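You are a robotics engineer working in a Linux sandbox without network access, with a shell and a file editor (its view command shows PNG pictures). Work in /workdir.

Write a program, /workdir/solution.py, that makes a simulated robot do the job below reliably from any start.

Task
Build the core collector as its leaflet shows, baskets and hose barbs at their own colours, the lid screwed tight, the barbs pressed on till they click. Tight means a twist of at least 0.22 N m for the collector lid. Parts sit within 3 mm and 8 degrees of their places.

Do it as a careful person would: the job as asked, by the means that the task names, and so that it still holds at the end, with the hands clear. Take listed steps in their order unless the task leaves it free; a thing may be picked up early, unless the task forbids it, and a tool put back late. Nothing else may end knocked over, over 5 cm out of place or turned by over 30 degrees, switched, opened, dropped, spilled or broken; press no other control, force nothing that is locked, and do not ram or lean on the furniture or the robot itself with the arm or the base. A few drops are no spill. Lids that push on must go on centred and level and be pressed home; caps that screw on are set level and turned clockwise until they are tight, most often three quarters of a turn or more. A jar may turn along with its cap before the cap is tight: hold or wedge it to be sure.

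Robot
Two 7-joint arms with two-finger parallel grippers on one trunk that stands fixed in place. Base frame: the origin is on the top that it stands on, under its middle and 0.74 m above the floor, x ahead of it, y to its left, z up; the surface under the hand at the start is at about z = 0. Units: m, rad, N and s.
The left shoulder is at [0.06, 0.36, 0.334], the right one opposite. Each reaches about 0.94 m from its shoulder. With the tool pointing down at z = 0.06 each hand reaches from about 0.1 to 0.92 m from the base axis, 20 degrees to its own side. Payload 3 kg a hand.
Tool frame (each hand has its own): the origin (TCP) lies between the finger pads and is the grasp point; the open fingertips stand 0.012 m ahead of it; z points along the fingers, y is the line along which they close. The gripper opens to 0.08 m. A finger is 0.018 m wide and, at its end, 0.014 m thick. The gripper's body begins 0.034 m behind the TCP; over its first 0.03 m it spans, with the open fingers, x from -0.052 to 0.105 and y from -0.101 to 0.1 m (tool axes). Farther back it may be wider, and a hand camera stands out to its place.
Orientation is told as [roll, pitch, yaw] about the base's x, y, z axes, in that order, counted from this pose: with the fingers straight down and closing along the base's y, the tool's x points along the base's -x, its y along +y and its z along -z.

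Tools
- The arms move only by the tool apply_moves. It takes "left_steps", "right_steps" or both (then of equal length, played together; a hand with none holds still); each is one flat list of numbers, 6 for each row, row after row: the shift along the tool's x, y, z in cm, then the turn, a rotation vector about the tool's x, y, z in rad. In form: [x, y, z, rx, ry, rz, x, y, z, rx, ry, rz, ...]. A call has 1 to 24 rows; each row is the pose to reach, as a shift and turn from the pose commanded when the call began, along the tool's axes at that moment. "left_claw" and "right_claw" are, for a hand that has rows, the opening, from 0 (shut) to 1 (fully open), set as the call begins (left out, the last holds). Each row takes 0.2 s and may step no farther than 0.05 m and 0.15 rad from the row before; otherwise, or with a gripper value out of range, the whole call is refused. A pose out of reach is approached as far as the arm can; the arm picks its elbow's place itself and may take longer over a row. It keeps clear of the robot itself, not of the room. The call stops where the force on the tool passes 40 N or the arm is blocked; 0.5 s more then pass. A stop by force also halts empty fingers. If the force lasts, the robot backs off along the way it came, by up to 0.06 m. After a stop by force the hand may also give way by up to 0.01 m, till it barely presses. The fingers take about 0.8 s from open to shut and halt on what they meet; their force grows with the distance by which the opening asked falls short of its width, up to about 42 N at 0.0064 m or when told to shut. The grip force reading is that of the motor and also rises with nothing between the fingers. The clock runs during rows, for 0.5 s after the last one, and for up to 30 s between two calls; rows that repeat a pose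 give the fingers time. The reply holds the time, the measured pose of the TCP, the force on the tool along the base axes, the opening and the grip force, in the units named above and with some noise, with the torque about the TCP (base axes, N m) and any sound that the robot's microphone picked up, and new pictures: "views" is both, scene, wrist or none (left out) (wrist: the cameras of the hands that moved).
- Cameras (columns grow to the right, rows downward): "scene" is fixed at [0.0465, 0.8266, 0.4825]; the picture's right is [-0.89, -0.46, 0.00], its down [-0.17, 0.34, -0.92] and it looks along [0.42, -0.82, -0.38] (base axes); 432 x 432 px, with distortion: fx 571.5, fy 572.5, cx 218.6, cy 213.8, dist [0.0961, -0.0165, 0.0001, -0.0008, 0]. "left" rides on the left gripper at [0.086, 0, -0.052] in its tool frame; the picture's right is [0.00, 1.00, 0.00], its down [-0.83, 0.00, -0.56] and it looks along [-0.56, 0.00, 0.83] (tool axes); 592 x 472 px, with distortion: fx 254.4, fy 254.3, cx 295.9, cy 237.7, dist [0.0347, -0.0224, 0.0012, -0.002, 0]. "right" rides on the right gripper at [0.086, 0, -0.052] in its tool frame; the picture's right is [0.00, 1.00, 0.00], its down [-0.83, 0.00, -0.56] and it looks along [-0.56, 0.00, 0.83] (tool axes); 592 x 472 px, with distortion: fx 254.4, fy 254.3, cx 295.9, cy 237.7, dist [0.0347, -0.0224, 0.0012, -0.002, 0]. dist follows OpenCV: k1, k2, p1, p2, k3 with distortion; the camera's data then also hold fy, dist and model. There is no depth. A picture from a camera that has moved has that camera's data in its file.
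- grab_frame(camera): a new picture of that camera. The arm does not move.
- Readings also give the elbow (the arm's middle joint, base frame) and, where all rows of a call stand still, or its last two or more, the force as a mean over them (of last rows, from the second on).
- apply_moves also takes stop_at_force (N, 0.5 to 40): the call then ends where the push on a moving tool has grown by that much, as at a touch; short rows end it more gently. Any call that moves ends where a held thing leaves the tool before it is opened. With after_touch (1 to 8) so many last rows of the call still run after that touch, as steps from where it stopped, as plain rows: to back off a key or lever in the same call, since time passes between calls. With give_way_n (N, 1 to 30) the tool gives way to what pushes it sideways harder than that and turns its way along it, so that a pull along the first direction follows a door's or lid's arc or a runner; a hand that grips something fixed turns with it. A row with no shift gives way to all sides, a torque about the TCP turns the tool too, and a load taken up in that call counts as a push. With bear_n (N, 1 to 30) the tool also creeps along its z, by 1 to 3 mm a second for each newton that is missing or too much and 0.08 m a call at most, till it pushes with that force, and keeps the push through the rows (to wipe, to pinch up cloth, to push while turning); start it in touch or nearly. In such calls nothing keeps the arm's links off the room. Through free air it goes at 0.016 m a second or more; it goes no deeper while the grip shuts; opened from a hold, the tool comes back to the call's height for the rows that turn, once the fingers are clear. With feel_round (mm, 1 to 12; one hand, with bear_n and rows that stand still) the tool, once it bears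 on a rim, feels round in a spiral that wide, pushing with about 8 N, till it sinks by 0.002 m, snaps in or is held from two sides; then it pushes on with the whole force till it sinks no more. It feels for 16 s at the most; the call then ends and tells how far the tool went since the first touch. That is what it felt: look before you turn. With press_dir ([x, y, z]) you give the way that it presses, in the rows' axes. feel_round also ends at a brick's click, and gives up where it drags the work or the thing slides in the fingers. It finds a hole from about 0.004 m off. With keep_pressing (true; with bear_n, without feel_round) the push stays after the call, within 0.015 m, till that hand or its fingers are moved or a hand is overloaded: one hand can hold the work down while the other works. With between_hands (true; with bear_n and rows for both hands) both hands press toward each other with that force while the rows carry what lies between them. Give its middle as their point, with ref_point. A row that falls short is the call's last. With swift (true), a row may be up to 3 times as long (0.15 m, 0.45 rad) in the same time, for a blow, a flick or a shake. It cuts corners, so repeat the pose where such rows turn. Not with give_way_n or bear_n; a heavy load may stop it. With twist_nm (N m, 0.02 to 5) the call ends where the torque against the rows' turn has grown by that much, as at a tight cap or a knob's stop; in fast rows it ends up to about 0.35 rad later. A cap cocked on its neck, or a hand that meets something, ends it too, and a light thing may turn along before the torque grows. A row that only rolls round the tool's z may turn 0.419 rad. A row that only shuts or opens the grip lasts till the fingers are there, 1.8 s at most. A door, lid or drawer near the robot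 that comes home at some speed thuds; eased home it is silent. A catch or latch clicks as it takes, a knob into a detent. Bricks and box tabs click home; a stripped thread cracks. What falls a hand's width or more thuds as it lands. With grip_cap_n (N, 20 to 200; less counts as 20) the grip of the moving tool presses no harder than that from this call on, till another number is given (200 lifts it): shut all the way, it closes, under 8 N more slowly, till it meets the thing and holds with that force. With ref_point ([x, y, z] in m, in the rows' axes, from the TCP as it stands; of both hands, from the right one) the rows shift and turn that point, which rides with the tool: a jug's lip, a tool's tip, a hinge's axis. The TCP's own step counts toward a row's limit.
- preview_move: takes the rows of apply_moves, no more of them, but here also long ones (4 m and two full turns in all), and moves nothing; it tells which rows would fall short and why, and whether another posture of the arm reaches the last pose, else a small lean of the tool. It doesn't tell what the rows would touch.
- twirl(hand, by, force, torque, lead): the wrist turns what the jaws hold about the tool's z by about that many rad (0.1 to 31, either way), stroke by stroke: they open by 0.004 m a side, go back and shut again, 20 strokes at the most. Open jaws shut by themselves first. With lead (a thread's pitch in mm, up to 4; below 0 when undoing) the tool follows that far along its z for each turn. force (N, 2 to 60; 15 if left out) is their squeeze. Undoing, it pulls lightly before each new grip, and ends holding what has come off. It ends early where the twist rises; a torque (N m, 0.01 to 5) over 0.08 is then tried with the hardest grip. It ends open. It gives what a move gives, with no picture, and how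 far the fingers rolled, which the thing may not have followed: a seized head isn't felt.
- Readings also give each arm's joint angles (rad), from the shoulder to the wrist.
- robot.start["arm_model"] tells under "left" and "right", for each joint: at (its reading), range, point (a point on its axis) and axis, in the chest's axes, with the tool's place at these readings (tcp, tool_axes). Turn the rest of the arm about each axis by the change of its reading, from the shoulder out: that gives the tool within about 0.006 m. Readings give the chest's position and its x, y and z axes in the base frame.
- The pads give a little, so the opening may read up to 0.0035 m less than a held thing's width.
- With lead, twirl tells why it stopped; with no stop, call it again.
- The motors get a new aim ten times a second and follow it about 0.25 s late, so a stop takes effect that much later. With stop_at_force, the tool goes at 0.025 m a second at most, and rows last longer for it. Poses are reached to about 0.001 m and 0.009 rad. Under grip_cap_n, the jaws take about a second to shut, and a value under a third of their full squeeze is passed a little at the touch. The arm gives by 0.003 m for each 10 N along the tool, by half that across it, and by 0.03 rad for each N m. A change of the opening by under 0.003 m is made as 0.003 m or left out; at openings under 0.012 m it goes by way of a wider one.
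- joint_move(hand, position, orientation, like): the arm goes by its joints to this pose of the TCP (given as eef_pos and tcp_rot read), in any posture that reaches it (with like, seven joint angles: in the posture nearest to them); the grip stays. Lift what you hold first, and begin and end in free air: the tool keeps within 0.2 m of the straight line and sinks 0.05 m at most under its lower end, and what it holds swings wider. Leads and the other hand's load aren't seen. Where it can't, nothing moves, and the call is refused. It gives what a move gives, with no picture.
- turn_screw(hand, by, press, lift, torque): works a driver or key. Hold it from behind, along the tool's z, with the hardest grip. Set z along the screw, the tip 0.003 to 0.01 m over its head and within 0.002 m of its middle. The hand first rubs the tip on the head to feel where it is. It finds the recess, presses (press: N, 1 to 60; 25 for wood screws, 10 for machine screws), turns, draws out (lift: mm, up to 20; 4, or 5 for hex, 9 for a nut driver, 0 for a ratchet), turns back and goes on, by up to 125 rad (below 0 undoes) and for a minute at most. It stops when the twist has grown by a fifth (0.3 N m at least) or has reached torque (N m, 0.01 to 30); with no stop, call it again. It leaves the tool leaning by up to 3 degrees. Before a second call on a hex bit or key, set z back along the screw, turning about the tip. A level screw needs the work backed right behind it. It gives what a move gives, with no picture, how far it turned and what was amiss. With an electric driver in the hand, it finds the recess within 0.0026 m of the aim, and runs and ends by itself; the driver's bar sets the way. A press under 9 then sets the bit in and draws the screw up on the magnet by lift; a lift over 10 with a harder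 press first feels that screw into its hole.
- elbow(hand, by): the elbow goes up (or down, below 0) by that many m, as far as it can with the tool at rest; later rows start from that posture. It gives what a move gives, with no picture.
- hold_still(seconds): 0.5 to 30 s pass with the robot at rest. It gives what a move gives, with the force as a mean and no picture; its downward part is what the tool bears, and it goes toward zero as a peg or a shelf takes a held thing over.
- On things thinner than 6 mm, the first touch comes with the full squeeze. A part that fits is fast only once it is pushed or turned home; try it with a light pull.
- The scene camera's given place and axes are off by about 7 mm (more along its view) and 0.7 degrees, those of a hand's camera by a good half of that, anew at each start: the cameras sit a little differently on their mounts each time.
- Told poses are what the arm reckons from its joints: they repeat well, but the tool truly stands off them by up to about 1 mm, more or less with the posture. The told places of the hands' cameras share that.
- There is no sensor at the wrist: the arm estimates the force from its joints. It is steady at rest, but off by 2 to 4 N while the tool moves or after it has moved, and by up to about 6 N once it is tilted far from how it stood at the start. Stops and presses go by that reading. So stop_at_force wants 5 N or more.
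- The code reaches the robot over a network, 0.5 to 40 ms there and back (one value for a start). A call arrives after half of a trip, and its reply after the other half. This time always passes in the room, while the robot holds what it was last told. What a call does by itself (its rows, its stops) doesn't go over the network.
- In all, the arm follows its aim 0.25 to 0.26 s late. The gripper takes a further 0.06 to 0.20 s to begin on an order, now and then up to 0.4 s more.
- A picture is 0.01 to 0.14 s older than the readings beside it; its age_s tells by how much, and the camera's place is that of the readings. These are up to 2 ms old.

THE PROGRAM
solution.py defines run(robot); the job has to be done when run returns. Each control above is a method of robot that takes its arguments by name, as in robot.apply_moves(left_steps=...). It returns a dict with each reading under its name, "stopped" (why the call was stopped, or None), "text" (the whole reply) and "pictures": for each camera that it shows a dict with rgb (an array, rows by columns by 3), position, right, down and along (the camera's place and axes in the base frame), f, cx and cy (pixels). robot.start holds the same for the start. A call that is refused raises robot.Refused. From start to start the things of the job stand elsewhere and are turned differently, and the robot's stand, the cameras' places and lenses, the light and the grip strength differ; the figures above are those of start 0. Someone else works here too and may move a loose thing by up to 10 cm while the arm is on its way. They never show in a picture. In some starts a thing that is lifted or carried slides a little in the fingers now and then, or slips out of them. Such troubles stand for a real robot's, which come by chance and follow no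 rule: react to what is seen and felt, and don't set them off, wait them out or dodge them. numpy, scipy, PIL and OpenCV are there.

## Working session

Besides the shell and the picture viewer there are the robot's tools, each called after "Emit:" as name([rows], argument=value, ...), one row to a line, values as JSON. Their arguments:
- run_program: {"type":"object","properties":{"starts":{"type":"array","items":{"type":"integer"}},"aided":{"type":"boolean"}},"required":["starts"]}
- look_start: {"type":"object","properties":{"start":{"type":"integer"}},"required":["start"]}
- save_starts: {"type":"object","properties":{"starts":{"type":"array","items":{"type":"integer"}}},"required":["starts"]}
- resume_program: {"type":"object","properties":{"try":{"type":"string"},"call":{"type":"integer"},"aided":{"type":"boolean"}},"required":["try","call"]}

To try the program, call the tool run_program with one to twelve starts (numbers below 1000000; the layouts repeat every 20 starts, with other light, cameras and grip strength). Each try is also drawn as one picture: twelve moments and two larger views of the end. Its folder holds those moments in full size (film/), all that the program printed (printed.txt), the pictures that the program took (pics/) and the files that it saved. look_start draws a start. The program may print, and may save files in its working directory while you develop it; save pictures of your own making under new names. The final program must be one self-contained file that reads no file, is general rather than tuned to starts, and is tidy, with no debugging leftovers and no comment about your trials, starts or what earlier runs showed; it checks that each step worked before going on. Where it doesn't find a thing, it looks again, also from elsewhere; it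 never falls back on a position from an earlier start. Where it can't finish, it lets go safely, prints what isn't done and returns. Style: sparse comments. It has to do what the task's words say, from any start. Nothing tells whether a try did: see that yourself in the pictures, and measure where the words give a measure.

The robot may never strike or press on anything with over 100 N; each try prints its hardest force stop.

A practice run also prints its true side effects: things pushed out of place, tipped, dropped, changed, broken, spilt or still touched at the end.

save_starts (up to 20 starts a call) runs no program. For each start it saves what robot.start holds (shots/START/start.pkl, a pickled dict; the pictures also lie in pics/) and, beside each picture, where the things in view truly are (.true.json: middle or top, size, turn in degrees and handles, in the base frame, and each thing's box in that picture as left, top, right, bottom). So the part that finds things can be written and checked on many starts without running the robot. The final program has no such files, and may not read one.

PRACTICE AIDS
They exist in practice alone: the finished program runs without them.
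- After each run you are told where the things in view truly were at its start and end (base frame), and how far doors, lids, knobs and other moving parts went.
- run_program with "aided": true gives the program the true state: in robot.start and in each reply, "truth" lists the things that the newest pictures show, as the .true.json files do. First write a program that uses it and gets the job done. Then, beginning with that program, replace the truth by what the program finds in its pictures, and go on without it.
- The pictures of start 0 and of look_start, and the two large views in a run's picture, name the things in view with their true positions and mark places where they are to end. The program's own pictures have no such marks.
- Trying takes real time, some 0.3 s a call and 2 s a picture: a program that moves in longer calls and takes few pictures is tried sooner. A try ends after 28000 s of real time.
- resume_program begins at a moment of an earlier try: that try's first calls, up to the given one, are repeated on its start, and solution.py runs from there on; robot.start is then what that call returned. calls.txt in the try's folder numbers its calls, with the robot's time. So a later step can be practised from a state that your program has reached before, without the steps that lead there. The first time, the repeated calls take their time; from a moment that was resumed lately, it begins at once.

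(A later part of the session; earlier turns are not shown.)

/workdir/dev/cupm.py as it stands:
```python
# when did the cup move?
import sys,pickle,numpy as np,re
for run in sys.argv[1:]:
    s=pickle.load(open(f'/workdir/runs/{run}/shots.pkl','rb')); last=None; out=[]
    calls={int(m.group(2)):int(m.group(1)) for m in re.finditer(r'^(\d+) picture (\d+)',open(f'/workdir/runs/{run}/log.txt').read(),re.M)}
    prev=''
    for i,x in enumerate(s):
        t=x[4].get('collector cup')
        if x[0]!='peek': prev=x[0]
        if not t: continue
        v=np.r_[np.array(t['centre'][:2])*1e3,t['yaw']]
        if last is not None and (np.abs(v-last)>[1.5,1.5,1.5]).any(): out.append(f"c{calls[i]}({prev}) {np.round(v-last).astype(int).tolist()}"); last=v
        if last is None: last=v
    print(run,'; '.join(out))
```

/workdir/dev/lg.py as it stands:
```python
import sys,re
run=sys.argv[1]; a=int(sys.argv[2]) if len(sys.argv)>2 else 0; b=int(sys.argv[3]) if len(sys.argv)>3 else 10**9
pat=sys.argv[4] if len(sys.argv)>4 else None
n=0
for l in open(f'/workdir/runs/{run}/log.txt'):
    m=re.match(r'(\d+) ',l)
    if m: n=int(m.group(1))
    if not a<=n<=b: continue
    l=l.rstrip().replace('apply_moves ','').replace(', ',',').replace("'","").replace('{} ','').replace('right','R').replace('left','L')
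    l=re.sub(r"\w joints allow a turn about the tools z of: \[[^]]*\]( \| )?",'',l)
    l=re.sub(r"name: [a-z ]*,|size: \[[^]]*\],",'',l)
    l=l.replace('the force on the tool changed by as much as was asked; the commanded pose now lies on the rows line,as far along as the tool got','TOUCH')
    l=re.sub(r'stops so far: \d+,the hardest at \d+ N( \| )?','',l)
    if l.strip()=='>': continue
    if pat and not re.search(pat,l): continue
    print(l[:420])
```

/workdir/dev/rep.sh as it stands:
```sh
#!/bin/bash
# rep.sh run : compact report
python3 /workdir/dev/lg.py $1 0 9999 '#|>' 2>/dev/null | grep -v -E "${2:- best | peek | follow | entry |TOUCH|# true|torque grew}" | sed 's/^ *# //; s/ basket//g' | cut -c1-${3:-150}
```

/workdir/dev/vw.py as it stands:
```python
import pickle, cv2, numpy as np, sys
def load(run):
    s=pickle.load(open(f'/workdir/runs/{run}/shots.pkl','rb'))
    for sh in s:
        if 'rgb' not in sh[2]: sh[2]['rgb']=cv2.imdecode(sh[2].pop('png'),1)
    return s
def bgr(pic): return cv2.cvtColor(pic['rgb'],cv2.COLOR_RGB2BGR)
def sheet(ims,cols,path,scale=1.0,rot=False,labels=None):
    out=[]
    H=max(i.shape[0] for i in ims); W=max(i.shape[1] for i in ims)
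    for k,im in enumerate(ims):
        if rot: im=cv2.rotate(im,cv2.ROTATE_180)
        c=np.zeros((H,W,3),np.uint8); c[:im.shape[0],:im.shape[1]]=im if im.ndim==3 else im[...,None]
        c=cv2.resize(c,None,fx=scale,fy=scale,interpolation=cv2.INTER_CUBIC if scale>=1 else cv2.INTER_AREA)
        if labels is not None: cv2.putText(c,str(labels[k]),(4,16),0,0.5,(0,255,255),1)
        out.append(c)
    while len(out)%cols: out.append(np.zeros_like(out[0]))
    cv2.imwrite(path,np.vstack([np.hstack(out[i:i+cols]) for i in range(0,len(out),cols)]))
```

```bash
cd /workdir/dev && for s in 1 12 8; do echo "== $s"; ./rep.sh 024_start$s ' best | peek | follow | entry |TOUCH|calib|# true|torque grew| hold | sunk | sits .* basket|sits (yel|ora|red|pur|blue|green)\(' 130 | grep -v -E "^pressed|^plan (sieve|carousel|yellow|orange)"; done; python3 cupm.py 024_start1 024_start12 024_start8
```

```text
== 1
plan purple(390.2,20.0,8.0 t0 |e 0.2,0.0,0.0 T0) R 1.2 [0.0,0.0,45.0] 0.03 goal [360.0,160.0,13.4]
found purple(366.6,162.5,16.4 t90 |e 0.5,0.3,-0.6 T90)
plan green(390.6,60.4,8.0 t0 |e 0.6,0.4,0.0 T0) R 1.1 [0.0,0.0,45.0] 0.03 goal [330.0,160.0,13.4]
found green(333.3,151.6,16.4 t90 |e -0.8,-0.4,-0.6 T90)
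pierced sieve(269.8,-0.1,20.0 t0 |e 0.8,-0.1,0.0 T0) 0.37898052
pierced sieve(269.8,-0.1,20.0 t0 |e 0.8,-0.1,0.0 T0) 0.37792954
sits carousel(269.2,0.2,42.5 t0 y0 |e 0.2,0.2,-0.0 T0 Y0) [-0.5,0.3,0.5] 1.0 0.97
plan red(390.2,-19.7,8.0 t0 |e 0.2,0.3,0.0 T0) R 2.2 [0.0,0.0,45.0] 0.03 goal [269.2,-35.3,24.0]
plan purple(365.5,174.8,16.4 t90 |e -0.6,-1.0,-0.6 T90) R 1.9 [-4.9,0.0,35.0] 0.03 goal [365.5,174.8,16.4]
pierced purple(365.9,176.6,16.4 t90 |e -0.1,-0.1,-0.6 T90) 0.22413488
plan purple(365.9,176.6,16.4 t90 |e -0.1,-0.1,-0.6 T90) R 2.7 [-4.9,0.0,35.0] 0.03 goal [339.4,229.6,16.4]
plan purple(339.2,229.9,16.4 t90 |e 0.1,0.3,0.4 T90) L 2.6 [-7.4,0.0,39.4] 0.03 goal [360.0,220.0,9.2]
      > heard: thud | stopped in row 18 (L hand): the held thing L the tool; the commanded pose is now the measured one
TROUBLE purple the part has slipped out
plan purple(365.3,223.5,16.4 t90 |e -1.0,0.6,-0.6 T90) R 0.6 [-4.9,0.0,23.0] 0.03 goal [365.3,223.5,16.4]
pierced purple(365.9,223.1,16.4 t90 |e -0.6,0.2,-0.6 T90) 0.26682258
plan purple(365.9,223.1,16.4 t90 |e -0.6,0.2,-0.6 T90) R 1.6 [-4.9,0.0,23.0] 0.03 goal [339.4,229.6,16.4]
plan purple(339.5,229.3,16.4 t90 |e -0.6,0.7,-0.6 T90) R 3.3 [-7.4,0.0,39.4] 0.03 goal [360.0,220.0,9.2]
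pierced purple(359.7,220.1,8.0 t0 |e -0.3,0.1,0.0 T0) 0.22129491
plan purple(359.7,220.1,8.0 t0 |e -0.3,0.1,0.0 T0) R 2.1 [0.0,0.0,45.0] 0.03 goal [238.8,-18.4,24.0]
plan blue(389.9,-59.8,8.0 t0 |e -0.1,0.2,0.0 T0) R 2.1 [0.0,0.0,45.0] 0.03 goal [237.7,17.9,24.0]
plan green(333.4,151.9,16.4 t90 |e -0.7,-0.0,-0.6 T90) R 0.8 [-4.9,0.0,23.0] 0.03 goal [333.4,151.9,16.4]
pierced green(333.2,151.7,16.4 t90 |e -0.9,-0.4,-0.6 T90) 0.23664036
plan green(333.2,151.7,16.4 t90 |e -0.9,-0.4,-0.6 T90) R 2.6 [-7.4,0.0,39.4] 0.03 goal [360.0,190.0,9.2]
      > stopped in row 6 (R hand): the held thing L the tool; the commanded pose is now the measured one
TROUBLE green the part has slipped out
plan green(371.7,186.2,16.4 t90 |e -0.9,0.8,-0.6 T90) R 0.6 [-4.9,0.0,23.0] 0.03 goal [371.7,186.2,16.4]
pierced green(372.0,185.6,16.4 t90 |e -0.7,-0.1,-0.6 T90) 0.24655655
plan green(372.0,185.6,16.4 t90 |e -0.7,-0.1,-0.6 T90) R 1.1 [-4.9,0.0,23.0] 0.03 goal [309.8,230.5,16.4]
plan green(309.5,230.7,16.4 t90 |e -1.1,-0.9,0.4 T90) L 2.2 [-7.4,0.0,39.4] 0.03 goal [360.0,220.0,9.2]
pierced green(359.8,219.5,8.0 t0 |e -0.2,0.5,-0.0 T0) 0.13839081
plan green(359.8,219.5,8.0 t0 |e -0.2,0.5,-0.0 T0) R 3.5 [0.0,0.0,45.0] 0.03 goal [269.9,36.2,24.0]
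plan ring(265.0,-204.8,8.0 t0 |e -0.0,0.2,0.0 T0) L 2.5 [31.1,53.9,16.0] 0.02 goal [269.6,0.5,55.0]
sits ring(268.8,0.1,37.3 t0 |e -0.2,0.1,-0.7 T0) [-1.2,-0.0,-0.7] 0.99 0.48
plan lid(425.2,-204.7,8.0 t0 y-0 |e 0.2,0.3,0.0 T0 Y0) R 4.4 [0.0,0.0,50.5] 0.048 goal [270.1,0.1,51.0]
stroke 211 True 0 [1.1,0.4,0.5] 0.033
stroke 391 True 0 [3.6,1.7,0.5] 0.033
stroke 523 True 0 [9.8,1.9,-0.1] 0.033
stroke 560 False 1 [0.5,-1.6,-0.3] 0.033
stroke 560 False 2 [1.2,-0.8,1.4] 0.033
sits lid(269.2,-2.8,46.1 t0 y-33 |e -0.8,0.4,0.1 T0 Y-33) [-0.2,0.1,0.1] 0.78 0.89
plan green barb(450.1,-29.6,8.0 t0 |e 0.1,0.4,-0.5 T0) R 1.3 [0.0,0.0,17.0] 0.03 goal [294.4,35.9,82.0]
touch [-0.2,0.5,1.4] [0.2,-0.4,1.0]
      > heard: snap
sits green barb(294.5,35.9,82.3 t0 |e -0.5,-0.1,-0.2 T0) [-0.1,-0.1,0.3] 0.92 0.33
plan blue barb(449.8,30.2,8.0 t0 |e -0.2,0.2,-0.5 T0) R 1.4 [0.0,0.0,17.0] 0.03 goal [244.5,-41.1,82.0]
      > stopped in row 4 (R hand): the held thing L the tool; the commanded pose is now the measured one
TROUBLE blue barb the part has slipped out
plan blue barb(449.2,31.7,8.0 t0 |e 0.2,0.7,-0.5 T0) L 1.3 [0.0,0.0,17.0] 0.03 goal [244.6,-40.9,82.0]
touch [0.3,-0.5,1.6] [-0.1,-0.1,0.8]
      > heard: snap
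sits blue barb(244.9,-41.7,81.7 t0 |e -0.1,-0.7,-0.8 T0) [0.2,-0.5,-0.3] 0.94 0.32
stroke 1 False 1 [1.4,-0.7,-1.0] 0.031
stroke 2 False 2 [1.7,-0.9,-0.2] 0.031
== 12
plan purple(389.7,19.6,8.0 t0 |e -0.3,-0.4,0.0 T0) R 1.5 [0.0,0.0,45.0] 0.03 goal [210.0,130.0,13.4]
found purple(212.2,133.8,16.4 t90 |e -0.5,1.4,-1.6 T85)
plan green(391.2,60.5,8.0 t0 |e 1.2,0.5,0.0 T0) L 1.0 [0.0,0.0,45.0] 0.03 goal [330.0,190.0,13.4]
found green(328.3,226.0,16.4 t90 |e -1.1,1.2,-0.6 T90)
pierced sieve(270.1,-0.1,20.0 t0 |e 0.1,-0.1,0.0 T0) 0.33799323
pierced sieve(270.1,-0.1,20.0 t0 |e 0.1,-0.1,0.0 T0) 0.33566245
sits carousel(269.8,0.4,42.3 t0 y0 |e -0.2,0.4,-0.2 T0 Y0) [-0.2,0.4,0.3] 1.0 0.96
plan red(389.7,-20.0,8.0 t0 |e -0.3,-0.0,0.0 T0) R 2.2 [0.0,0.0,45.0] 0.03 goal [270.3,-35.5,24.0]
plan purple(211.8,134.1,16.4 t90 |e -6.8,7.6,-0.6 T90) R 0.6 [-4.9,0.0,23.0] 0.03 goal [211.8,134.1,16.4]
plan purple(217.0,127.1,16.4 t90 |e -0.2,-0.2,-0.6 T90) R 0.6 [-4.9,0.0,23.0] 0.03 goal [217.0,127.1,16.4]
pierced purple(216.8,127.1,16.4 t90 |e -0.4,-0.2,-0.6 T90) 0.011014944
plan purple(216.8,127.1,16.4 t90 |e -0.4,-0.2,-0.6 T90) R 1.2 [-7.4,0.0,39.4] 0.03 goal [210.0,190.0,9.2]
pierced purple(210.9,190.2,8.0 t0 |e -0.1,0.2,-0.0 T0) 0.12819928
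plan purple(210.9,190.2,8.0 t0 |e -0.1,0.2,-0.0 T0) R 2.8 [0.0,0.0,46.2] 0.03 goal [238.9,-17.8,24.0]
plan blue(428.4,-84.5,8.0 t0 |e -0.6,0.5,0.0 T0) R 2.1 [0.0,0.0,45.0] 0.03 goal [238.8,18.4,24.0]
plan green(328.3,226.0,16.4 t90 |e -1.1,1.2,-0.6 T90) R 0.6 [-4.9,0.0,23.0] 0.03 goal [328.3,226.0,16.4]
pierced green(328.8,225.5,16.4 t90 |e -0.6,0.3,-0.6 T90) 0.012831003
plan green(328.8,225.5,16.4 t90 |e -0.6,0.3,-0.6 T90) L 3.0 [-7.4,0.0,39.4] 0.03 goal [360.0,220.0,9.2]
pierced green(360.0,219.3,8.0 t0 |e -1.0,0.3,-0.0 T0) 0.14547904
plan green(360.0,219.3,8.0 t0 |e -1.0,0.3,-0.0 T0) R 3.7 [0.0,0.0,45.0] 0.03 goal [270.3,36.2,24.0]
plan ring(264.4,-205.0,8.0 t0 |e -0.6,-0.0,0.0 T0) L 2.6 [44.0,-44.0,16.0] 0.02 goal [270.2,-0.1,55.0]
sits ring(270.0,-0.5,37.5 t1 |e -0.0,0.5,-0.5 T0) [0.2,-0.8,-0.5] 0.95 0.38
plan lid(426.0,-225.6,8.0 t0 y-86 |e -1.0,-0.6,0.0 T0 Y-86) L 1.0 [0.0,0.0,50.5] 0.048 goal [269.8,0.2,51.0]
stroke 90 True 0 [-0.9,3.7,-1.8] 0.032
stroke 270 True 0 [-1.3,3.5,-12.2] 0.032
      > stopped in row 2 (L hand): the held thing L the tool; the commanded pose is now the measured one
stroke 451 True 0 [-1.2,-0.9,-7.3] 0.032
      > stopped in row 2 (L hand): the held thing L the tool; the commanded pose is now the measured one
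stroke 523 True 0 [2.0,-2.8,-7.1] 0.032
stroke 554 False 1 [1.4,-0.7,-1.2] 0.032
stroke 554 False 2 [0.5,0.4,0.2] 0.032
sits lid(269.3,0.6,45.9 t0 y-0 |e -0.6,-0.3,-0.1 T0 Y0) [-0.3,-0.3,-0.1] 0.63 0.77
plan green barb(449.1,-29.0,8.0 t0 |e -0.9,1.0,-0.5 T0) L 1.7 [0.0,0.0,17.0] 0.03 goal [269.8,47.0,82.0]
sits green barb(268.4,47.1,82.4 t0 |e -0.6,0.1,-0.1 T0) [0.3,0.2,0.4] 0.93 0.34
plan blue barb(451.8,21.2,16.6 t90 |e -1.0,1.4,0.6 T90) L 4.2 [-6.6,0.0,10.7] 0.03 goal [345.6,198.1,16.6]
plan blue barb(345.2,198.5,16.6 t90 |e -0.4,-0.6,-0.4 T89) L 1.3 [-7.2,0.0,14.2] 0.03 goal [360.0,220.0,9.9]
plan blue barb(357.0,217.2,8.0 t0 |e -3.0,-2.8,-0.5 T0) R 2.2 [0.0,0.0,17.0] 0.03 goal [269.1,-45.0,82.0]
touch [0.2,0.1,1.6] [1.6,-0.3,1.4]
      > heard: snap
sits blue barb(269.4,-45.6,82.7 t0 |e -0.6,-0.6,0.2 T0) [0.4,-0.6,0.7] 0.75 0.31
stroke 0 False 1 [0.2,-2.2,0.6] 0.031
stroke 1 False 2 [0.8,-1.6,0.1] 0.031
== 8
plan red(390.4,-119.2,8.0 t0 |e 0.4,0.8,0.0 T0) R 1.3 [0.0,0.0,45.0] 0.03 goal [360.0,70.0,13.4]
found red(366.9,68.3,16.4 t90 |e -0.4,0.9,-0.6 T90)
plan blue(390.8,-157.1,8.0 t0 |e 0.8,2.9,0.0 T0) L 1.5 [0.0,0.0,45.0] 0.03 goal [330.0,100.0,13.4]
found blue(380.9,108.2,16.4 t90 |e -0.8,0.4,-0.6 T90)
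pierced sieve(269.0,-99.7,20.0 t0 |e -2.0,0.3,0.0 T0) 0.7717895
pierced sieve(269.0,-99.7,20.0 t0 |e -2.0,0.3,0.0 T0) 0.5599869
sits carousel(269.3,-100.1,42.6 t0 y-0 |e -0.7,-0.0,0.1 T0 Y0) [-0.1,-0.4,0.6] 1.0 0.98
plan red(366.5,67.6,16.4 t90 |e -0.8,0.4,-0.6 T90) L 3.5 [-7.2,0.6,23.0] 0.03 goal [366.5,67.6,16.4]
pierced red(367.0,66.9,16.4 t90 |e -0.2,-0.2,-0.6 T90) 0.018689457
plan red(367.0,66.9,16.4 t90 |e -0.2,-0.2,-0.6 T90) R 4.5 [-7.2,0.6,23.0] 0.03 goal [224.8,176.9,16.4]
plan red(224.8,177.2,16.4 t90 |e -0.9,1.1,-0.6 T90) L 2.5 [-7.4,0.0,39.4] 0.03 goal [420.0,160.0,9.2]
pierced red(420.2,159.4,8.0 t0 |e 0.2,-0.6,-0.0 T0) 0.063234344
plan red(420.2,159.4,8.0 t0 |e 0.2,-0.6,-0.0 T0) L 2.2 [0.0,0.0,45.0] 0.03 goal [269.9,-136.9,24.0]
plan purple(389.6,-79.8,8.0 t0 |e -0.4,0.2,0.0 T0) L 2.2 [0.0,0.0,45.0] 0.03 goal [239.0,-118.5,24.0]
plan blue(380.9,108.2,16.4 t90 |e -0.8,0.4,-0.6 T90) L 1.5 [-4.9,0.0,23.0] 0.03 goal [380.9,108.2,16.4]
pierced blue(382.4,107.3,16.4 t90 |e 0.7,-0.1,-0.6 T90) 0.11094658
plan blue(337.4,100.6,16.4 t90 |e 1.2,-0.0,-0.6 T90) L 2.7 [-7.4,0.0,39.4] 0.03 goal [330.0,100.0,9.2]
pierced blue(330.1,100.0,8.0 t0 |e 0.1,0.0,0.0 T0) 0.102718756
plan blue(330.1,100.0,8.0 t0 |e 0.1,0.0,0.0 T0) L 2.3 [0.0,0.0,45.0] 0.03 goal [239.2,-82.4,24.0]
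plan green(389.6,-38.9,8.0 t0 |e -0.4,1.1,0.0 T0) L 2.5 [0.0,0.0,45.0] 0.03 goal [270.6,-64.3,24.0]
plan ring(264.0,-304.8,8.0 t0 |e -1.0,0.2,0.0 T0) L 1.6 [31.1,53.9,16.0] 0.02 goal [270.2,-100.6,55.0]
      > L hand out of reach,approached as far as the arm can: row 1 (row 1: the arm would meet the other arm; short by 0.009 m and
TROUBLE ring a pose is out of reach
plan ring(263.7,-304.7,8.0 t0 |e -1.3,0.3,0.0 T0) L 1.7 [31.1,53.9,16.0] 0.02 goal [269.4,-99.7,55.0]
      > L hand out of reach,approached as far as the arm can: row 1 (row 1: the arm would meet the other arm; short by 0.01 m and 
TROUBLE ring a pose is out of reach
plan ring(263.9,-304.8,8.0 t0 |e -1.1,0.2,0.0 T0) L 1.8 [53.9,31.1,16.0] 0.02 goal [269.4,-99.9,55.0]
sits ring(269.5,-101.0,37.1 t0 |e -0.5,-1.0,-0.9 T0) [-0.2,-0.7,-0.9] 0.99 0.37
plan lid(424.2,-304.7,8.0 t0 y-1 |e -29.8,9.3,-0.0 T0 Y0) L 4.5 [0.0,0.0,50.5] 0.048 goal [269.7,-100.3,51.0]
plan lid(453.9,-313.9,8.0 t0 y0 |e -0.1,0.1,0.0 T0 Y0) R 4.4 [0.0,0.0,50.5] 0.048 goal [269.7,-100.3,51.0]
stroke 114 True 0 [-1.2,-4.0,0.7] 0.033
stroke 294 True 0 [2.7,2.2,-10.7] 0.033
stroke 474 True 0 [0.4,-3.1,-3.1] 0.033
stroke 523 True 0 [-1.1,-1.1,0.5] 0.033
stroke 545 False 1 [-0.9,1.0,0.8] 0.031
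stroke 546 False 2 [-1.2,1.4,-0.5] 0.031
sits lid(266.9,-100.1,46.4 t1 y-0 |e -0.6,-0.1,0.4 T0 Y0) [-0.1,0.2,0.4] 0.64 0.95
plan green barb(468.8,-135.3,16.6 t90 |e -0.8,0.4,0.6 T90) R 3.2 [-6.6,0.0,10.7] 0.03 goal [321.2,56.0,16.6]
plan green barb(321.2,55.9,16.6 t90 |e -2.0,-0.2,0.6 T90) R 1.2 [-7.2,0.0,14.2] 0.03 goal [270.0,100.0,9.9]
plan green barb(267.7,102.5,8.0 t0 |e -4.3,3.5,-0.5 T0) R 1.3 [0.0,0.0,17.0] 0.03 goal [267.5,-54.3,82.0]
touch [0.3,0.4,1.6] [-1.3,0.2,1.5]
      > heard: snap
sits green barb(267.4,-54.3,82.6 t0 |e -0.6,-0.3,0.1 T0) [0.3,0.0,0.6] 0.82 0.33
plan blue barb(451.7,-38.8,16.6 t90 |e -0.6,-0.5,0.6 T90) R 2.2 [-4.7,0.0,9.0] 0.03 goal [347.5,110.8,16.6]
plan blue barb(347.8,110.7,16.6 t90 |e -0.9,0.8,0.6 T90) L 2.1 [-7.2,0.0,14.2] 0.03 goal [360.0,100.0,9.9]
plan blue barb(357.1,97.6,8.0 t0 |e -1.9,-2.4,-0.5 T0) L 1.6 [0.0,0.0,17.0] 0.03 goal [267.4,-146.3,82.0]
touch [0.3,-0.5,1.9] [0.1,0.0,2.7]
      > heard: snap
sits blue barb(268.0,-147.0,82.6 t0 |e 0.0,-1.0,0.1 T0) [0.1,-0.3,0.6] 0.84 0.32
stroke 1 False 1 [-0.8,0.6,2.1] 0.031
stroke 2 False 2 [-0.8,0.4,0.9] 0.031
024_start1 c604(over lid) [1, -3, -2]
024_start12 
024_start8 c540(over lid) [-2, -1, 0]
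```

```bash
cd /workdir/dev && python3 seg.py 024_start1 "over lid" "sits lid" | grep -v " picture " | cut -c1-170; python3 seg.py 024_start8 "over lid" "sits lid" | grep -v " picture " | cut -c1-170 | sed -n 8,60p
```

```text
# hold lid(269.6,-0.6,64.3 t0 y156 |e -0.4,-0.5,0.3 T0 Y156) fit lid(269.1,-1.1,64.1 t0 y156 |e -0.9,-1.1,0.1 T0 Y156) [0.71,0.7] 1.8 [-0.8,0.1,0.2]
579 R rows3 {f8} p[268.6,-1.2,111.4] r[0.0,0.002,-2.379] F[1.8,0.5,-0.8] M[0.06,0.34,0.19] w0.0312 g37.1
580 R rows1 {f8} p[268.6,-1.4,109.3] r[0.0,0.002,-2.39] F[0.7,-0.3,-1.1] M[0.15,0.23,0.1] w0.0312 g37.3
581 R rows1 {f8} p[269.8,-0.7,107.5] r[0.008,-0.002,-2.381] F[0.8,-0.8,-1.8] M[0.14,0.22,0.06] w0.0312 g37.2
# entry lid(270.7,-0.2,56.0 t0 y156 |e -0.4,-0.1,-0.0 T0 Y156) aim [269.6,-0.3,51.0]
583 R rows5 {f7} p[268.5,-1.1,103.0] r[0.003,-0.003,-2.379] F[0.6,0.2,0.7] M[0.0,0.25,0.07] w0.0312 g37.2
# sunk lid(269.2,-0.5,51.5 t0 y156 |e -0.8,-0.4,-0.5 T2 Y156) [0.6,0.2,0.7]
585 R rows2 {claw: 0.55} p[268.5,-1.2,102.9] r[0.003,-0.005,-2.379] F[0.3,-0.1,-0.7] M[0.09,0.22,0.06] w0.044 g0.1
586 R rows1 p[268.0,-0.9,101.8] r[-0.005,-0.002,-2.381] F[0.4,0.7,0.1] M[-0.05,0.21,0.03] w0.044 g0.1
587 R rows1 p[268.0,-0.8,102.8] r[0.0,0.007,-2.379] F[1.0,1.1,1.8] M[-0.04,0.31,-0.06] w0.044 g0.1
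588 R rows2 {grip_cap_n: 28,claw: 0.4062} p[269.0,-0.8,102.6] r[0.0,0.007,-2.381] F[0.7,0.0,2.0] M[0.04,0.27,-0.07] w0.032 g0.1
589 R rows24 {twist_nm: 0.3} p[268.9,-1.2,102.5] r[-0.003,0.012,0.866] F[2.7,-2.2,-0.3] M[0.08,0.18,-0.03] w0.0328 g1.6
590 R rows5 {twist_nm: 0.3} p[268.5,-0.5,102.4] r[0.0,0.005,0.225] F[1.1,0.4,0.5] M[-0.02,0.1,-0.12] w0.0328 g2.1
# stroke 211 True 0 [1.1,0.4,0.5] 0.033
# true lid [0.27,0.0,0.076] -137.0 0
# true cup [0.27,0.0,0.038] -90.0 0
592 R rows2 {claw: 0.55} p[268.5,-0.5,103.3] r[0.0,0.005,0.225] F[1.0,0.0,0.0] M[0.01,0.07,-0.14] w0.0438 g0.0
593 R rows13 p[269.0,-1.2,101.1] r[0.0,-0.001,-2.908] F[-0.6,-1.9,1.0] M[0.14,0.02,0.0] w0.0438 g0.0
594 R rows1 p[268.1,-1.3,100.9] r[0.0,-0.001,-2.922] F[-0.1,-2.3,2.2] M[0.23,0.08,-0.01] w0.0438 g0.1
595 R rows2 {grip_cap_n: 28,claw: 0.4062} p[268.0,-0.8,100.9] r[-0.002,-0.001,-2.922] F[-1.5,-0.5,0.7] M[0.3,-0.05,-0.01] w0.0332 g1.4
596 R rows24 {twist_nm: 0.3} p[268.5,-0.6,100.3] r[-0.002,0.0,0.349] F[1.4,-1.3,0.4] M[0.37,0.27,-0.01] w0.033 g17.8
597 R rows1 {twist_nm: 0.3} p[268.4,-0.5,100.3] r[-0.002,0.0,0.223] F[3.6,1.7,0.5] M[0.11,0.13,0.06] w0.033 g16.9
# stroke 391 True 0 [3.6,1.7,0.5] 0.033
# true lid [0.27,0.0,0.074] 47.0 0
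# true cup [0.27,0.0,0.038] -90.0 0
599 R rows2 {claw: 0.55} p[268.5,-0.5,100.2] r[-0.002,0.0,0.222] F[0.9,-0.6,0.5] M[0.1,0.05,0.03] w0.044 g0.1
600 R rows13 p[268.0,-1.8,100.4] r[-0.002,0.005,-2.913] F[1.8,-1.0,0.2] M[0.16,0.21,0.11] w0.044 g0.1
601 R rows1 p[267.7,-0.7,99.5] r[0.0,-0.003,-2.925] F[0.8,-1.4,-0.5] M[0.23,0.06,0.11] w0.044 g0.0
602 R rows2 {grip_cap_n: 28,claw: 0.4062} p[267.8,-0.7,99.5] r[0.0,-0.002,-2.923] F[0.3,2.4,0.0] M[0.11,0.09,0.07] w0.0332 g17.4
603 R rows18 {twist_nm: 0.3} p[271.7,-1.3,98.4] r[-0.002,-0.005,1.052] F[9.8,1.9,-0.1] M[0.08,0.29,-0.03] w0.033 g17.1
# stroke 523 True 0 [9.8,1.9,-0.1] 0.033
# true lid [0.271,-0.003,0.073] -86.0 0
# true cup [0.271,-0.003,0.038] -92.0 0
605 R rows2 {claw: 0.55} p[271.8,-1.3,98.3] r[-0.002,-0.003,1.056] F[0.2,-0.9,0.0] M[0.0,0.18,-0.04] w0.044 g0.0
606 R rows1 p[265.4,-1.1,99.6] r[0.005,0.002,1.046] F[4.2,-3.1,-0.8] M[0.42,0.27,-0.12] w0.0442 g1.5
607 R rows1 p[268.2,-1.4,97.7] r[0.002,0.0,1.057] F[0.7,-0.2,0.2] M[-0.03,0.2,-0.03] w0.044 g0.1
608 R rows2 {grip_cap_n: 28,claw: 0.0} p[270.5,-2.6,97.7] r[-0.004,0.004,1.051] F[6.4,-8.5,3.4] M[-0.1,0.06,-0.02] w0.0328 g25.7
609 R rows24 {twist_nm: 0.3} p[269.8,-2.6,97.5] r[-0.005,-0.003,0.412] F[0.5,-1.6,-0.3] M[0.31,0.06,0.07] w0.0328 g25.4
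> STOP23 TORQUE
# stroke 560 False 1 [0.5,-1.6,-0.3] 0.033
# true lid [0.27,-0.003,0.073] -122.0 0
# true cup [0.27,-0.003,0.038] -93.0 0
611 R rows2 {claw: 0.55} p[269.8,-2.6,97.4] r[-0.005,-0.003,0.412] F[0.4,-1.1,-0.3] M[0.23,0.02,-0.04] w0.0438 g0.0
612 R rows10 p[268.8,-1.2,97.8] r[-0.002,-0.003,2.773] F[0.6,-1.0,0.0] M[0.16,0.08,-0.04] w0.0438 g0.0
613 R rows1 p[268.0,-1.5,97.7] r[0.005,0.003,2.77] F[1.1,-1.0,0.7] M[0.2,0.16,-0.05] w0.0438 g0.1
614 R rows2 {grip_cap_n: 28,claw: 0.0} p[267.8,-2.0,97.5] r[0.007,0.003,2.77] F[-0.2,-5.1,1.8] M[0.24,0.23,-0.08] w0.0328 g25.1
615 R rows24 {twist_nm: 0.3} p[267.9,-2.0,97.5] r[0.005,0.003,2.763] F[1.2,-0.8,1.4] M[0.18,0.2,-0.24] w0.0328 g24.9
> STOP2 TORQUE
# stroke 560 False 2 [1.2,-0.8,1.4] 0.033
# true lid [0.27,-0.003,0.073] -123.0 0
# true cup [0.27,-0.003,0.038] -93.0 0
617 R rows2 {grip_cap_n: 200,claw: 0.55} p[268.0,-2.1,97.5] r[0.005,0.005,2.763] F[1.7,-0.6,1.4] M[0.16,0.24,-0.06] w0.0438 g0.1
618 R rows6 p[268.1,-1.8,132.4] r[0.005,0.003,2.765] F[0.7,-1.1,-0.1] M[0.11,0.09,-0.18] w0.0438 g0.0
619 R rows1 p[269.5,-0.4,132.3] r[0.005,0.003,2.763] F[-0.3,0.0,0.0] M[-0.05,-0.05,-0.09] w0.0438 g0.0
620 R rows1 {v} p[269.4,-0.4,132.4] r[0.005,0.003,2.763] F[-0.2,0.0,0.1] M[-0.05,-0.04,-0.09] w0.0438 g0.1
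621 R rows10 p[270.0,-0.3,130.3] r[0.0,-0.005,1.565] F[-0.3,-1.1,0.2] M[0.18,-0.04,0.08] w0.0438 g0.1
622 R rows1 {v} p[269.8,-0.2,130.4] r[0.0,-0.007,1.571] F[-0.4,-1.1,0.3] M[0.18,-0.04,0.07] w0.0438 g0.1
# follow cup(269.3,-2.7,8.0 t0 |e -0.7,0.3,0.0 T0 Y-3) 0.79 0.38
# sits lid(269.2,-2.8,46.1 t0 y-33 |e -0.8,0.4,0.1 T0 Y-33) [-0.2,0.1,0.1] 0.78 0.89
526 R rows1 {f7} p[268.4,-99.2,100.7] r[0.002,-0.003,2.065] F[-0.5,-1.0,1.3] M[-0.3,0.06,0.1] w0.0311 g36.1
> STOP1 TOUCH
# sunk lid(268.6,-99.6,50.6 t0 y-174 |e -1.4,0.4,-0.4 T0 Y-174) [-0.5,-1.0,1.3]
528 R rows2 {claw: 0.55} p[268.5,-99.2,100.7] r[0.002,-0.003,2.065] F[1.0,-0.4,-0.2] M[-0.15,0.0,0.13] w0.0441 g0.2
529 R rows1 p[268.8,-99.5,100.6] r[-0.003,0.002,2.065] F[-2.7,0.0,0.8] M[-0.13,-0.49,0.08] w0.0441 g0.0
530 R rows1 p[268.0,-98.9,100.6] r[0.002,-0.005,2.066] F[-0.6,1.2,0.9] M[-0.23,-0.26,0.08] w0.0441 g0.1
531 R rows2 {grip_cap_n: 28,claw: 0.4062} p[268.0,-98.9,100.6] r[0.002,-0.005,2.066] F[-0.7,1.1,0.8] M[-0.22,-0.27,0.08] w0.032 g0.1
532 R rows16 {twist_nm: 0.3} p[268.7,-99.8,100.4] r[-0.002,-0.007,0.084] F[-1.2,-4.0,0.7] M[-0.14,-0.2,0.12] w0.0326 g1.6
# stroke 114 True 0 [-1.2,-4.0,0.7] 0.033
# true lid [0.27,-0.1,0.077] -15.0 0
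# true cup [0.27,-0.1,0.038] -90.0 0
534 R rows2 {claw: 0.55} p[268.7,-98.8,100.4] r[-0.002,-0.007,0.084] F[-0.2,-1.1,2.2] M[-0.05,-0.11,0.07] w0.0436 g0.0
535 R rows13 p[268.1,-98.9,100.7] r[-0.007,0.0,-3.051] F[0.2,-0.4,0.8] M[-0.17,-0.1,0.01] w0.0436 g0.1
536 R rows1 p[268.7,-100.3,99.0] r[0.005,0.003,-3.061] F[1.3,-2.1,1.1] M[0.06,-0.01,0.12] w0.0436 g0.1
537 R rows2 {grip_cap_n: 28,claw: 0.4062} p[268.7,-100.2,99.0] r[0.005,0.003,-3.061] F[1.2,-2.0,1.1] M[0.06,-0.02,0.12] w0.0326 g0.1
538 R rows24 {twist_nm: 0.3} p[268.8,-100.2,97.6] r[0.003,0.005,0.204] F[2.6,1.7,-6.2] M[-0.07,-0.12,0.21] w0.0326 g35.2
539 R rows1 {twist_nm: 0.3} p[267.4,-100.7,97.4] r[0.005,0.003,0.077] F[2.7,2.2,-10.7] M[-0.32,0.04,0.22] w0.0326 g35.6
# stroke 294 True 0 [2.7,2.2,-10.7] 0.033
# true lid [0.268,-0.101,0.075] 171.0 0
# true cup [0.268,-0.101,0.038] -90.0 0
541 R rows2 {claw: 0.55} p[267.4,-100.6,97.3] r[0.004,0.003,0.077] F[-0.6,0.0,0.6] M[-0.1,-0.09,0.21] w0.0445 g0.1
542 R rows13 p[269.1,-98.5,100.8] r[-0.002,0.0,-3.063] F[0.4,-0.7,-0.6] M[0.01,-0.07,0.09] w0.0445 g0.0
543 R rows1 p[269.4,-98.5,98.5] r[-0.002,0.0,-3.067] F[-0.5,0.5,1.5] M[-0.15,-0.14,0.13] w0.0445 g0.0
544 R rows2 {grip_cap_n: 28,claw: 0.4062} p[268.6,-100.2,98.3] r[0.0,-0.002,-3.068] F[-0.4,-5.9,1.7] M[-0.07,-0.16,0.16] w0.0328 g2.4
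545 R rows24 {twist_nm: 0.3} p[268.3,-99.9,98.0] r[-0.002,-0.002,0.202] F[-1.1,-4.9,1.1] M[-0.19,-0.28,0.14] w0.0328 g2.4
546 R rows1 {twist_nm: 0.3} p[268.5,-100.2,98.3] r[0.004,-0.003,0.075] F[0.4,-3.1,-3.1] M[-0.11,-0.16,0.12] w0.0326 g1.6
# stroke 474 True 0 [0.4,-3.1,-3.1] 0.033
# true lid [0.268,-0.101,0.074] -12.0 0
# true cup [0.268,-0.101,0.038] -90.0 0
548 R rows2 {claw: 0.55} p[268.9,-99.7,98.5] r[0.003,-0.004,0.083] F[0.8,-1.0,0.2] M[0.05,-0.08,0.02] w0.0436 g0.0
549 R rows13 p[268.6,-98.8,96.4] r[0.002,0.0,-3.066] F[0.5,1.4,2.4] M[-0.19,-0.08,0.12] w0.0436 g0.0
550 R rows1 p[268.6,-98.8,96.3] r[0.002,0.0,-3.068] F[0.6,1.3,2.3] M[-0.19,-0.08,0.13] w0.0436 g0.1
551 R rows2 {grip_cap_n: 28,claw: 0.4062} p[268.4,-100.0,96.8] r[0.002,0.0,-3.068] F[-1.0,-1.1,0.2] M[-0.13,-0.14,0.15] w0.0331 g1.0
552 R rows7 {twist_nm: 0.3} p[267.5,-99.9,96.7] r[0.0,-0.005,2.356] F[-1.1,-1.1,0.5] M[-0.09,0.07,0.3] w0.0331 g1.3
# stroke 523 True 0 [-1.1,-1.1,0.5] 0.033
# true lid [0.268,-0.101,0.073] -66.0 0
# true cup [0.268,-0.101,0.038] -90.0 0
554 R rows2 {claw: 0.55} p[267.7,-98.7,96.6] r[0.0,-0.005,2.356] F[-1.8,-0.1,-0.1] M[-0.01,-0.24,0.25] w0.0443 g0.1
555 R rows1 p[269.2,-100.1,96.7] r[-0.004,0.003,2.356] F[-1.2,-0.7,-0.3] M[0.11,-0.18,0.23] w0.0443 g0.2
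556 R rows1 p[268.4,-99.0,96.5] r[0.0,-0.005,2.356] F[-0.2,-0.6,0.6] M[0.07,-0.14,0.16] w0.0443 g0.1
557 R rows2 {grip_cap_n: 28,claw: 0.0} p[267.1,-100.3,96.3] r[0.005,-0.005,2.358] F[-5.1,-5.4,4.4] M[0.07,0.1,0.11] w0.0311 g24.7
558 R rows24 {twist_nm: 0.3} p[267.2,-100.3,96.1] r[0.006,-0.004,1.981] F[-0.9,1.0,0.8] M[-0.15,-0.14,-0.17] w0.0311 g24.9
> STOP15 TORQUE
# stroke 545 False 1 [-0.9,1.0,0.8] 0.031
# true lid [0.268,-0.1,0.073] -89.0 0
# true cup [0.268,-0.1,0.038] -90.0 0
560 R rows2 {claw: 0.55} p[267.2,-100.3,96.1] r[0.005,-0.003,1.991] F[-0.2,1.1,0.8] M[-0.2,-0.15,0.21] w0.0443 g0.0
561 R rows1 p[268.5,-99.5,95.8] r[0.005,-0.004,1.981] F[0.1,0.3,1.0] M[-0.15,-0.09,0.2] w0.0443 g0.1
562 R rows1 p[268.3,-99.6,96.7] r[-0.002,0.003,1.981] F[0.5,1.1,2.5] M[-0.21,-0.02,0.13] w0.0443 g0.1
563 R rows2 {grip_cap_n: 28,claw: 0.0} p[266.9,-99.4,96.4] r[0.0,0.005,1.983] F[-4.4,-0.9,0.3] M[-0.23,-0.29,0.08] w0.0311 g24.6
564 R rows24 {twist_nm: 0.3} p[267.0,-99.6,96.4] r[0.0,0.005,1.965] F[-1.2,1.4,-0.5] M[-0.2,-0.19,-0.32] w0.0311 g24.7
> STOP2 TORQUE
# stroke 546 False 2 [-1.2,1.4,-0.5] 0.031
```

```bash
cd /workdir/dev && python3 seg.py 024_start12 "stroke 90" "stroke 523" | grep -v " picture " | cut -c1-170; python3 seg.py 024_start8 "plan ring" "TROUBLE" | grep -v " picture " | cut -c1-200; grep -A2 "out of reach" ../runs/024_start8/log.txt | head -3 | cut -c1-300; grep -B1 "out of reach" ../runs/024_start8/log.txt | head -1 | cut -c1-300
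```

```text
# stroke 90 True 0 [-0.9,3.7,-1.8] 0.032
# true lid [0.27,0.0,0.077] 15.0 0
# true cup [0.27,0.0,0.038] -90.0 0
493 L rows2 {claw: 0.55} p[269.0,0.6,100.4] r[0.002,0.002,2.847] F[1.3,-0.2,-0.3] M[0.24,0.26,0.07] w0.0444 g0.1
494 L rows13 p[269.9,0.2,100.5] r[0.002,0.005,-0.283] F[-0.1,0.9,-0.7] M[0.13,0.07,-0.12] w0.0444 g0.0
495 L rows1 p[269.9,0.4,100.4] r[-0.005,0.0,-0.292] F[0.5,0.0,-1.4] M[0.26,0.08,-0.06] w0.0444 g0.1
496 L rows2 {grip_cap_n: 28,claw: 0.4062} p[269.9,0.7,100.4] r[-0.004,-0.002,-0.29] F[3.3,1.8,-1.3] M[0.27,0.02,-0.05] w0.0329 g1.4
497 L rows24 {twist_nm: 0.3} p[269.5,0.7,99.0] r[-0.003,-0.002,2.981] F[-0.5,0.8,-5.4] M[-0.09,-0.04,0.1] w0.0324 g35.3
498 L rows1 {twist_nm: 0.3} p[269.5,0.7,99.0] r[-0.004,-0.005,2.857] F[-1.3,3.5,-12.2] M[0.1,0.19,-0.01] w0.0324 g35.0
# stroke 270 True 0 [-1.3,3.5,-12.2] 0.032
# true lid [0.27,0.0,0.075] -165.0 0
# true cup [0.27,0.0,0.038] -90.0 0
500 L rows2 {claw: 0.55} p[269.5,0.7,98.9] r[-0.004,-0.004,2.857] F[-0.6,0.4,-2.2] M[0.17,0.07,-0.05] w0.0445 g0.1
501 L rows13 p[270.0,-0.3,101.1] r[0.006,0.0,-0.281] F[-0.5,0.6,0.1] M[0.17,0.0,0.07] w0.0445 g0.1
502 L rows1 p[269.8,0.6,98.7] r[-0.003,0.002,-0.292] F[0.6,0.6,-1.0] M[0.17,0.11,0.05] w0.0445 g0.0
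503 L rows2 {grip_cap_n: 28,claw: 0.4062} p[269.9,0.6,98.5] r[-0.001,0.002,-0.292] F[0.6,0.6,-0.3] M[0.13,0.06,-0.01] w0.0324 g35.7
> STOP2 the held thing left the tool; the commanded pose is now the measured one
504 L rows2 {grip_cap_n: 28,claw: 0.4062} p[269.9,0.6,98.5] r[-0.001,0.002,-0.292] F[0.6,0.6,-0.4] M[0.09,0.08,0.04] w0.0324 g36.0
505 L rows24 {twist_nm: 0.3} p[269.6,0.8,97.4] r[-0.002,0.005,2.976] F[-0.5,-0.1,-5.1] M[0.2,-0.12,0.01] w0.0324 g36.5
506 L rows2 {twist_nm: 0.3} p[269.6,0.8,97.3] r[-0.002,0.002,2.843] F[-1.2,-0.9,-7.3] M[0.21,-0.12,0.07] w0.0324 g35.9
# stroke 451 True 0 [-1.2,-0.9,-7.3] 0.032
# true lid [0.27,0.0,0.074] 14.0 0
# true cup [0.27,0.0,0.038] -90.0 0
508 L rows2 {claw: 0.55} p[269.6,0.8,97.3] r[-0.002,0.0,2.843] F[-0.5,0.4,0.0] M[0.21,0.0,0.08] w0.0444 g0.0
509 L rows13 p[270.1,0.1,99.2] r[-0.005,0.001,-0.292] F[0.1,-0.2,-0.5] M[0.14,0.16,0.0] w0.0444 g0.1
510 L rows1 p[269.5,-0.2,97.4] r[0.0,-0.005,-0.306] F[-0.9,-0.8,0.0] M[0.35,-0.02,-0.07] w0.0444 g0.0
511 L rows2 {grip_cap_n: 28,claw: 0.4062} p[269.9,0.7,97.3] r[0.004,0.0,-0.302] F[-0.3,1.3,1.9] M[0.09,0.22,-0.26] w0.0324 g36.6
> STOP2 the held thing left the tool; the commanded pose is now the measured one
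512 L rows2 {grip_cap_n: 28,claw: 0.4062} p[269.9,0.7,97.3] r[0.004,0.0,-0.302] F[0.4,-0.4,-2.0] M[0.39,-0.18,-0.26] w0.0324 g35.2
513 L rows10 {twist_nm: 0.3} p[269.6,0.6,96.8] r[0.0,0.002,-1.569] F[2.0,-2.8,-7.1] M[0.18,0.37,0.0] w0.0324 g36.0
# stroke 523 True 0 [2.0,-2.8,-7.1] 0.032
# plan ring(264.0,-304.8,8.0 t0 |e -1.0,0.2,0.0 T0) left 1.6 [31.1,53.9,16.0] 0.02 goal [270.2,-100.6,55.0]
433 L rows1 p[270.1,-64.7,129.8] r[0.0,0.002,-0.902] F[-0.9,0.9,-1.2] M[-0.03,-0.17,-0.3] w0.022 g0.1
434 L rows2 p[270.0,-64.6,149.9] r[-0.002,0.0,-0.908] F[-1.6,0.2,-0.9] M[0.1,-0.13,-0.06] w0.022 g0.1
435 L rows6 {claw: 0.25} p[314.2,-241.6,149.6] r[0.003,0.002,-0.524] F[-2.0,1.1,0.4] M[0.08,-0.21,-0.19] w0.0189 g0.1
436 L rows2 {claw: 0.25} p[312.4,-242.8,150.2] r[0.0,0.0,-0.525] F[-1.8,1.0,-0.2] M[0.06,-0.16,-0.13] w0.0189 g0.0
> left hand out of reach,approached as far as the arm can: row 1 (row 1: the arm would meet the other arm; short by 0.009 m and 0.0 rad) |
# TROUBLE ring a pose is out of reach
      > left hand out of reach, approached as far as the arm can: row 1 (row 1: the arm would meet the other arm; short by 0.009 m and 0.0 rad) | left joints allow a turn about the tool's z of: [4.014, 0.0]
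   # TROUBLE ring a pose is out of reach
437 t670.7 apply_moves left rows2 {'left_claw': 0.3112} p[0.3125, -0.2427, 0.1501] r[0.0, 0.0, -0.525] F[-1.8, 1.0, -0.2] M[0.08, -0.18, -0.12] w0.0248 g0.0 q[-1.6, -0.6, 2.8, 1.8, 0.3, 0.8, 0.5]
436 t669.6 apply_moves left rows2 {'left_claw': 0.25} p[0.3124, -0.2428, 0.1502] r[0.0, 0.0, -0.525] F[-1.8, 1.0, -0.2] M[0.06, -0.16, -0.13] w0.0189 g0.0 q[-1.6, -0.6, 2.8, 1.8, 0.3, 0.8, 0.5]
```

```bash
cd /workdir/dev && for s in 5 19 3; do echo "== $s"; ./rep.sh 024_start$s ' best | peek | follow | entry |TOUCH|calib|# true|torque grew| hold | sunk | sits |pierced sieve' 130 | head -14; done; python3 - <<'EOF'
from vw import *
ims=[];lab=[]
for s in (5,19,3):
    S=load(f'024_start{s}'); 
    for x in S[-6:-4]: ims.append(bgr(x[2])); lab.append(f'{s} {x[1]}')
sheet(ims,2,'/workdir/v/a.png',rot=True,labels=lab,scale=0.9)
EOF
```

```text
== 5
plan purple(388.4,71.0,8.0 t0 |e -1.6,1.0,0.0 T0) R 1.3 [0.0,0.0,45.0] 0.03 goal [480.0,70.0,13.4]
found purple(488.3,19.7,16.4 t90 |e -1.0,0.4,-0.6 T90)
plan green(388.5,110.9,8.0 t0 |e -1.5,0.9,0.0 T0) R 1.0 [0.0,0.0,45.0] 0.03 goal [300.0,220.0,13.4]
found green(343.7,231.1,16.4 t90 |e -4.3,0.9,-2.6 T83)
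plan sieve(237.5,277.7,8.0 t0 |e -0.5,0.7,0.0 T0) R 3.8 [0.0,0.0,20.7] 0.04 goal [269.9,50.5,20.0]
plan carousel(391.6,252.6,8.0 t0 y3 |e -0.4,0.6,-0.5 T0 Y3) R 0.9 [0.0,0.0,20.5] 0.04 goal [269.1,49.7,42.0]
plan yellow(340.8,-68.5,8.0 t0 |e -0.2,0.5,0.0 T0) R 2.0 [0.0,0.0,45.0] 0.03 goal [300.3,67.6,24.0]
plan orange(324.8,160.1,8.0 t0 |e -3.2,-0.9,0.0 T0) R 2.1 [0.0,0.0,45.0] 0.03 goal [300.3,31.5,24.0]
plan red(389.1,30.9,8.0 t0 |e -0.9,0.9,0.0 T0) R 2.1 [0.0,0.0,45.0] 0.03 goal [268.6,13.9,24.0]
TROUBLE purple there is no room to grasp the purple
TROUBLE purple there is no room to grasp the purple
TROUBLE purple there is no room to grasp the purple
TROUBLE purple there is no room to grasp the purple
TROUBLE purple there is no room to grasp the purple
== 19
plan red(391.4,-19.5,8.0 t0 |e 1.4,0.5,0.0 T0) R 1.3 [0.0,0.0,45.0] 0.03 goal [210.0,-110.0,13.4]
found red(216.0,-111.8,16.4 t90 |e 0.7,0.9,-0.6 T90)
plan blue(391.8,-58.3,8.0 t0 |e 1.8,1.7,0.0 T0) L 1.5 [0.0,0.0,45.0] 0.03 goal [330.0,100.0,13.4]
found blue(333.3,101.5,16.4 t74 |e -1.0,0.1,1.6 T77)
plan sieve(274.8,249.1,8.0 t0 |e -0.2,0.1,0.0 T0) R 2.1 [0.0,0.0,19.5] 0.04 goal [271.2,0.3,20.0]
plan carousel(429.1,236.9,8.0 t0 y-89 |e 0.1,0.9,-0.5 T0 Y-90) R 1.3 [0.0,0.0,20.5] 0.04 goal [269.9,0.8,42.0]
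      > stopped in row 8 (R hand): the held thing L the tool; the commanded pose is now the measured one
TROUBLE carousel the part has slipped out
plan carousel(362.3,137.7,24.3 t7 y-83 |e 0.6,0.3,0.7 T7 Y-83) L 1.3 [0.0,0.0,20.5] 0.04 goal [271.0,0.7,42.0]
plan yellow(391.0,-99.6,8.0 t0 |e 1.0,0.4,0.0 T0) L 1.9 [0.0,0.0,45.0] 0.03 goal [301.5,17.9,24.0]
TROUBLE orange there is no room to grasp the blue
TROUBLE orange there is no room to grasp the blue
TROUBLE orange there is no room to grasp the blue
TROUBLE orange there is no room to grasp the blue
== 3
plan red(389.9,-19.7,8.0 t0 |e -0.1,0.3,0.0 T0) R 1.5 [0.0,0.0,45.0] 0.03 goal [330.0,-260.0,13.4]
found red(143.9,-424.9,8.4 t90 |e 0.5,1.3,-0.6 T90)
plan blue(389.8,-59.6,8.0 t0 |e -0.2,0.4,0.0 T0) L 1.3 [0.0,0.0,45.0] 0.03 goal [330.0,-80.0,13.4]
found blue(333.3,-83.0,16.4 t90 |e -1.0,1.2,-0.6 T90)
plan sieve(258.7,178.6,8.0 t0 |e -0.3,0.6,0.0 T0) R 1.5 [0.0,0.0,19.5] 0.04 goal [270.2,0.7,20.0]
plan carousel(414.7,215.9,8.0 t0 y35 |e -0.3,0.9,-0.5 T0 Y35) R 1.1 [0.0,0.0,20.5] 0.04 goal [269.6,0.2,42.0]
plan carousel(358.5,193.4,8.0 t0 y35 |e -0.5,0.4,-0.5 T0 Y35) R 1.1 [0.0,0.0,20.5] 0.04 goal [269.6,0.2,42.0]
plan yellow(432.9,-104.2,8.0 t0 |e -0.1,0.8,0.0 T0) R 1.9 [0.0,0.0,45.0] 0.03 goal [300.8,18.2,24.0]
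plan orange(390.1,100.5,8.0 t0 |e 0.1,0.5,0.0 T0) R 2.1 [0.0,0.0,45.0] 0.03 goal [300.5,-18.5,24.0]
TROUBLE red there is no room to grasp the red
TROUBLE red there is no room to grasp the red
TROUBLE red there is no room to grasp the red
TROUBLE red there is no room to grasp the red
TROUBLE red there is no room to grasp the red
```

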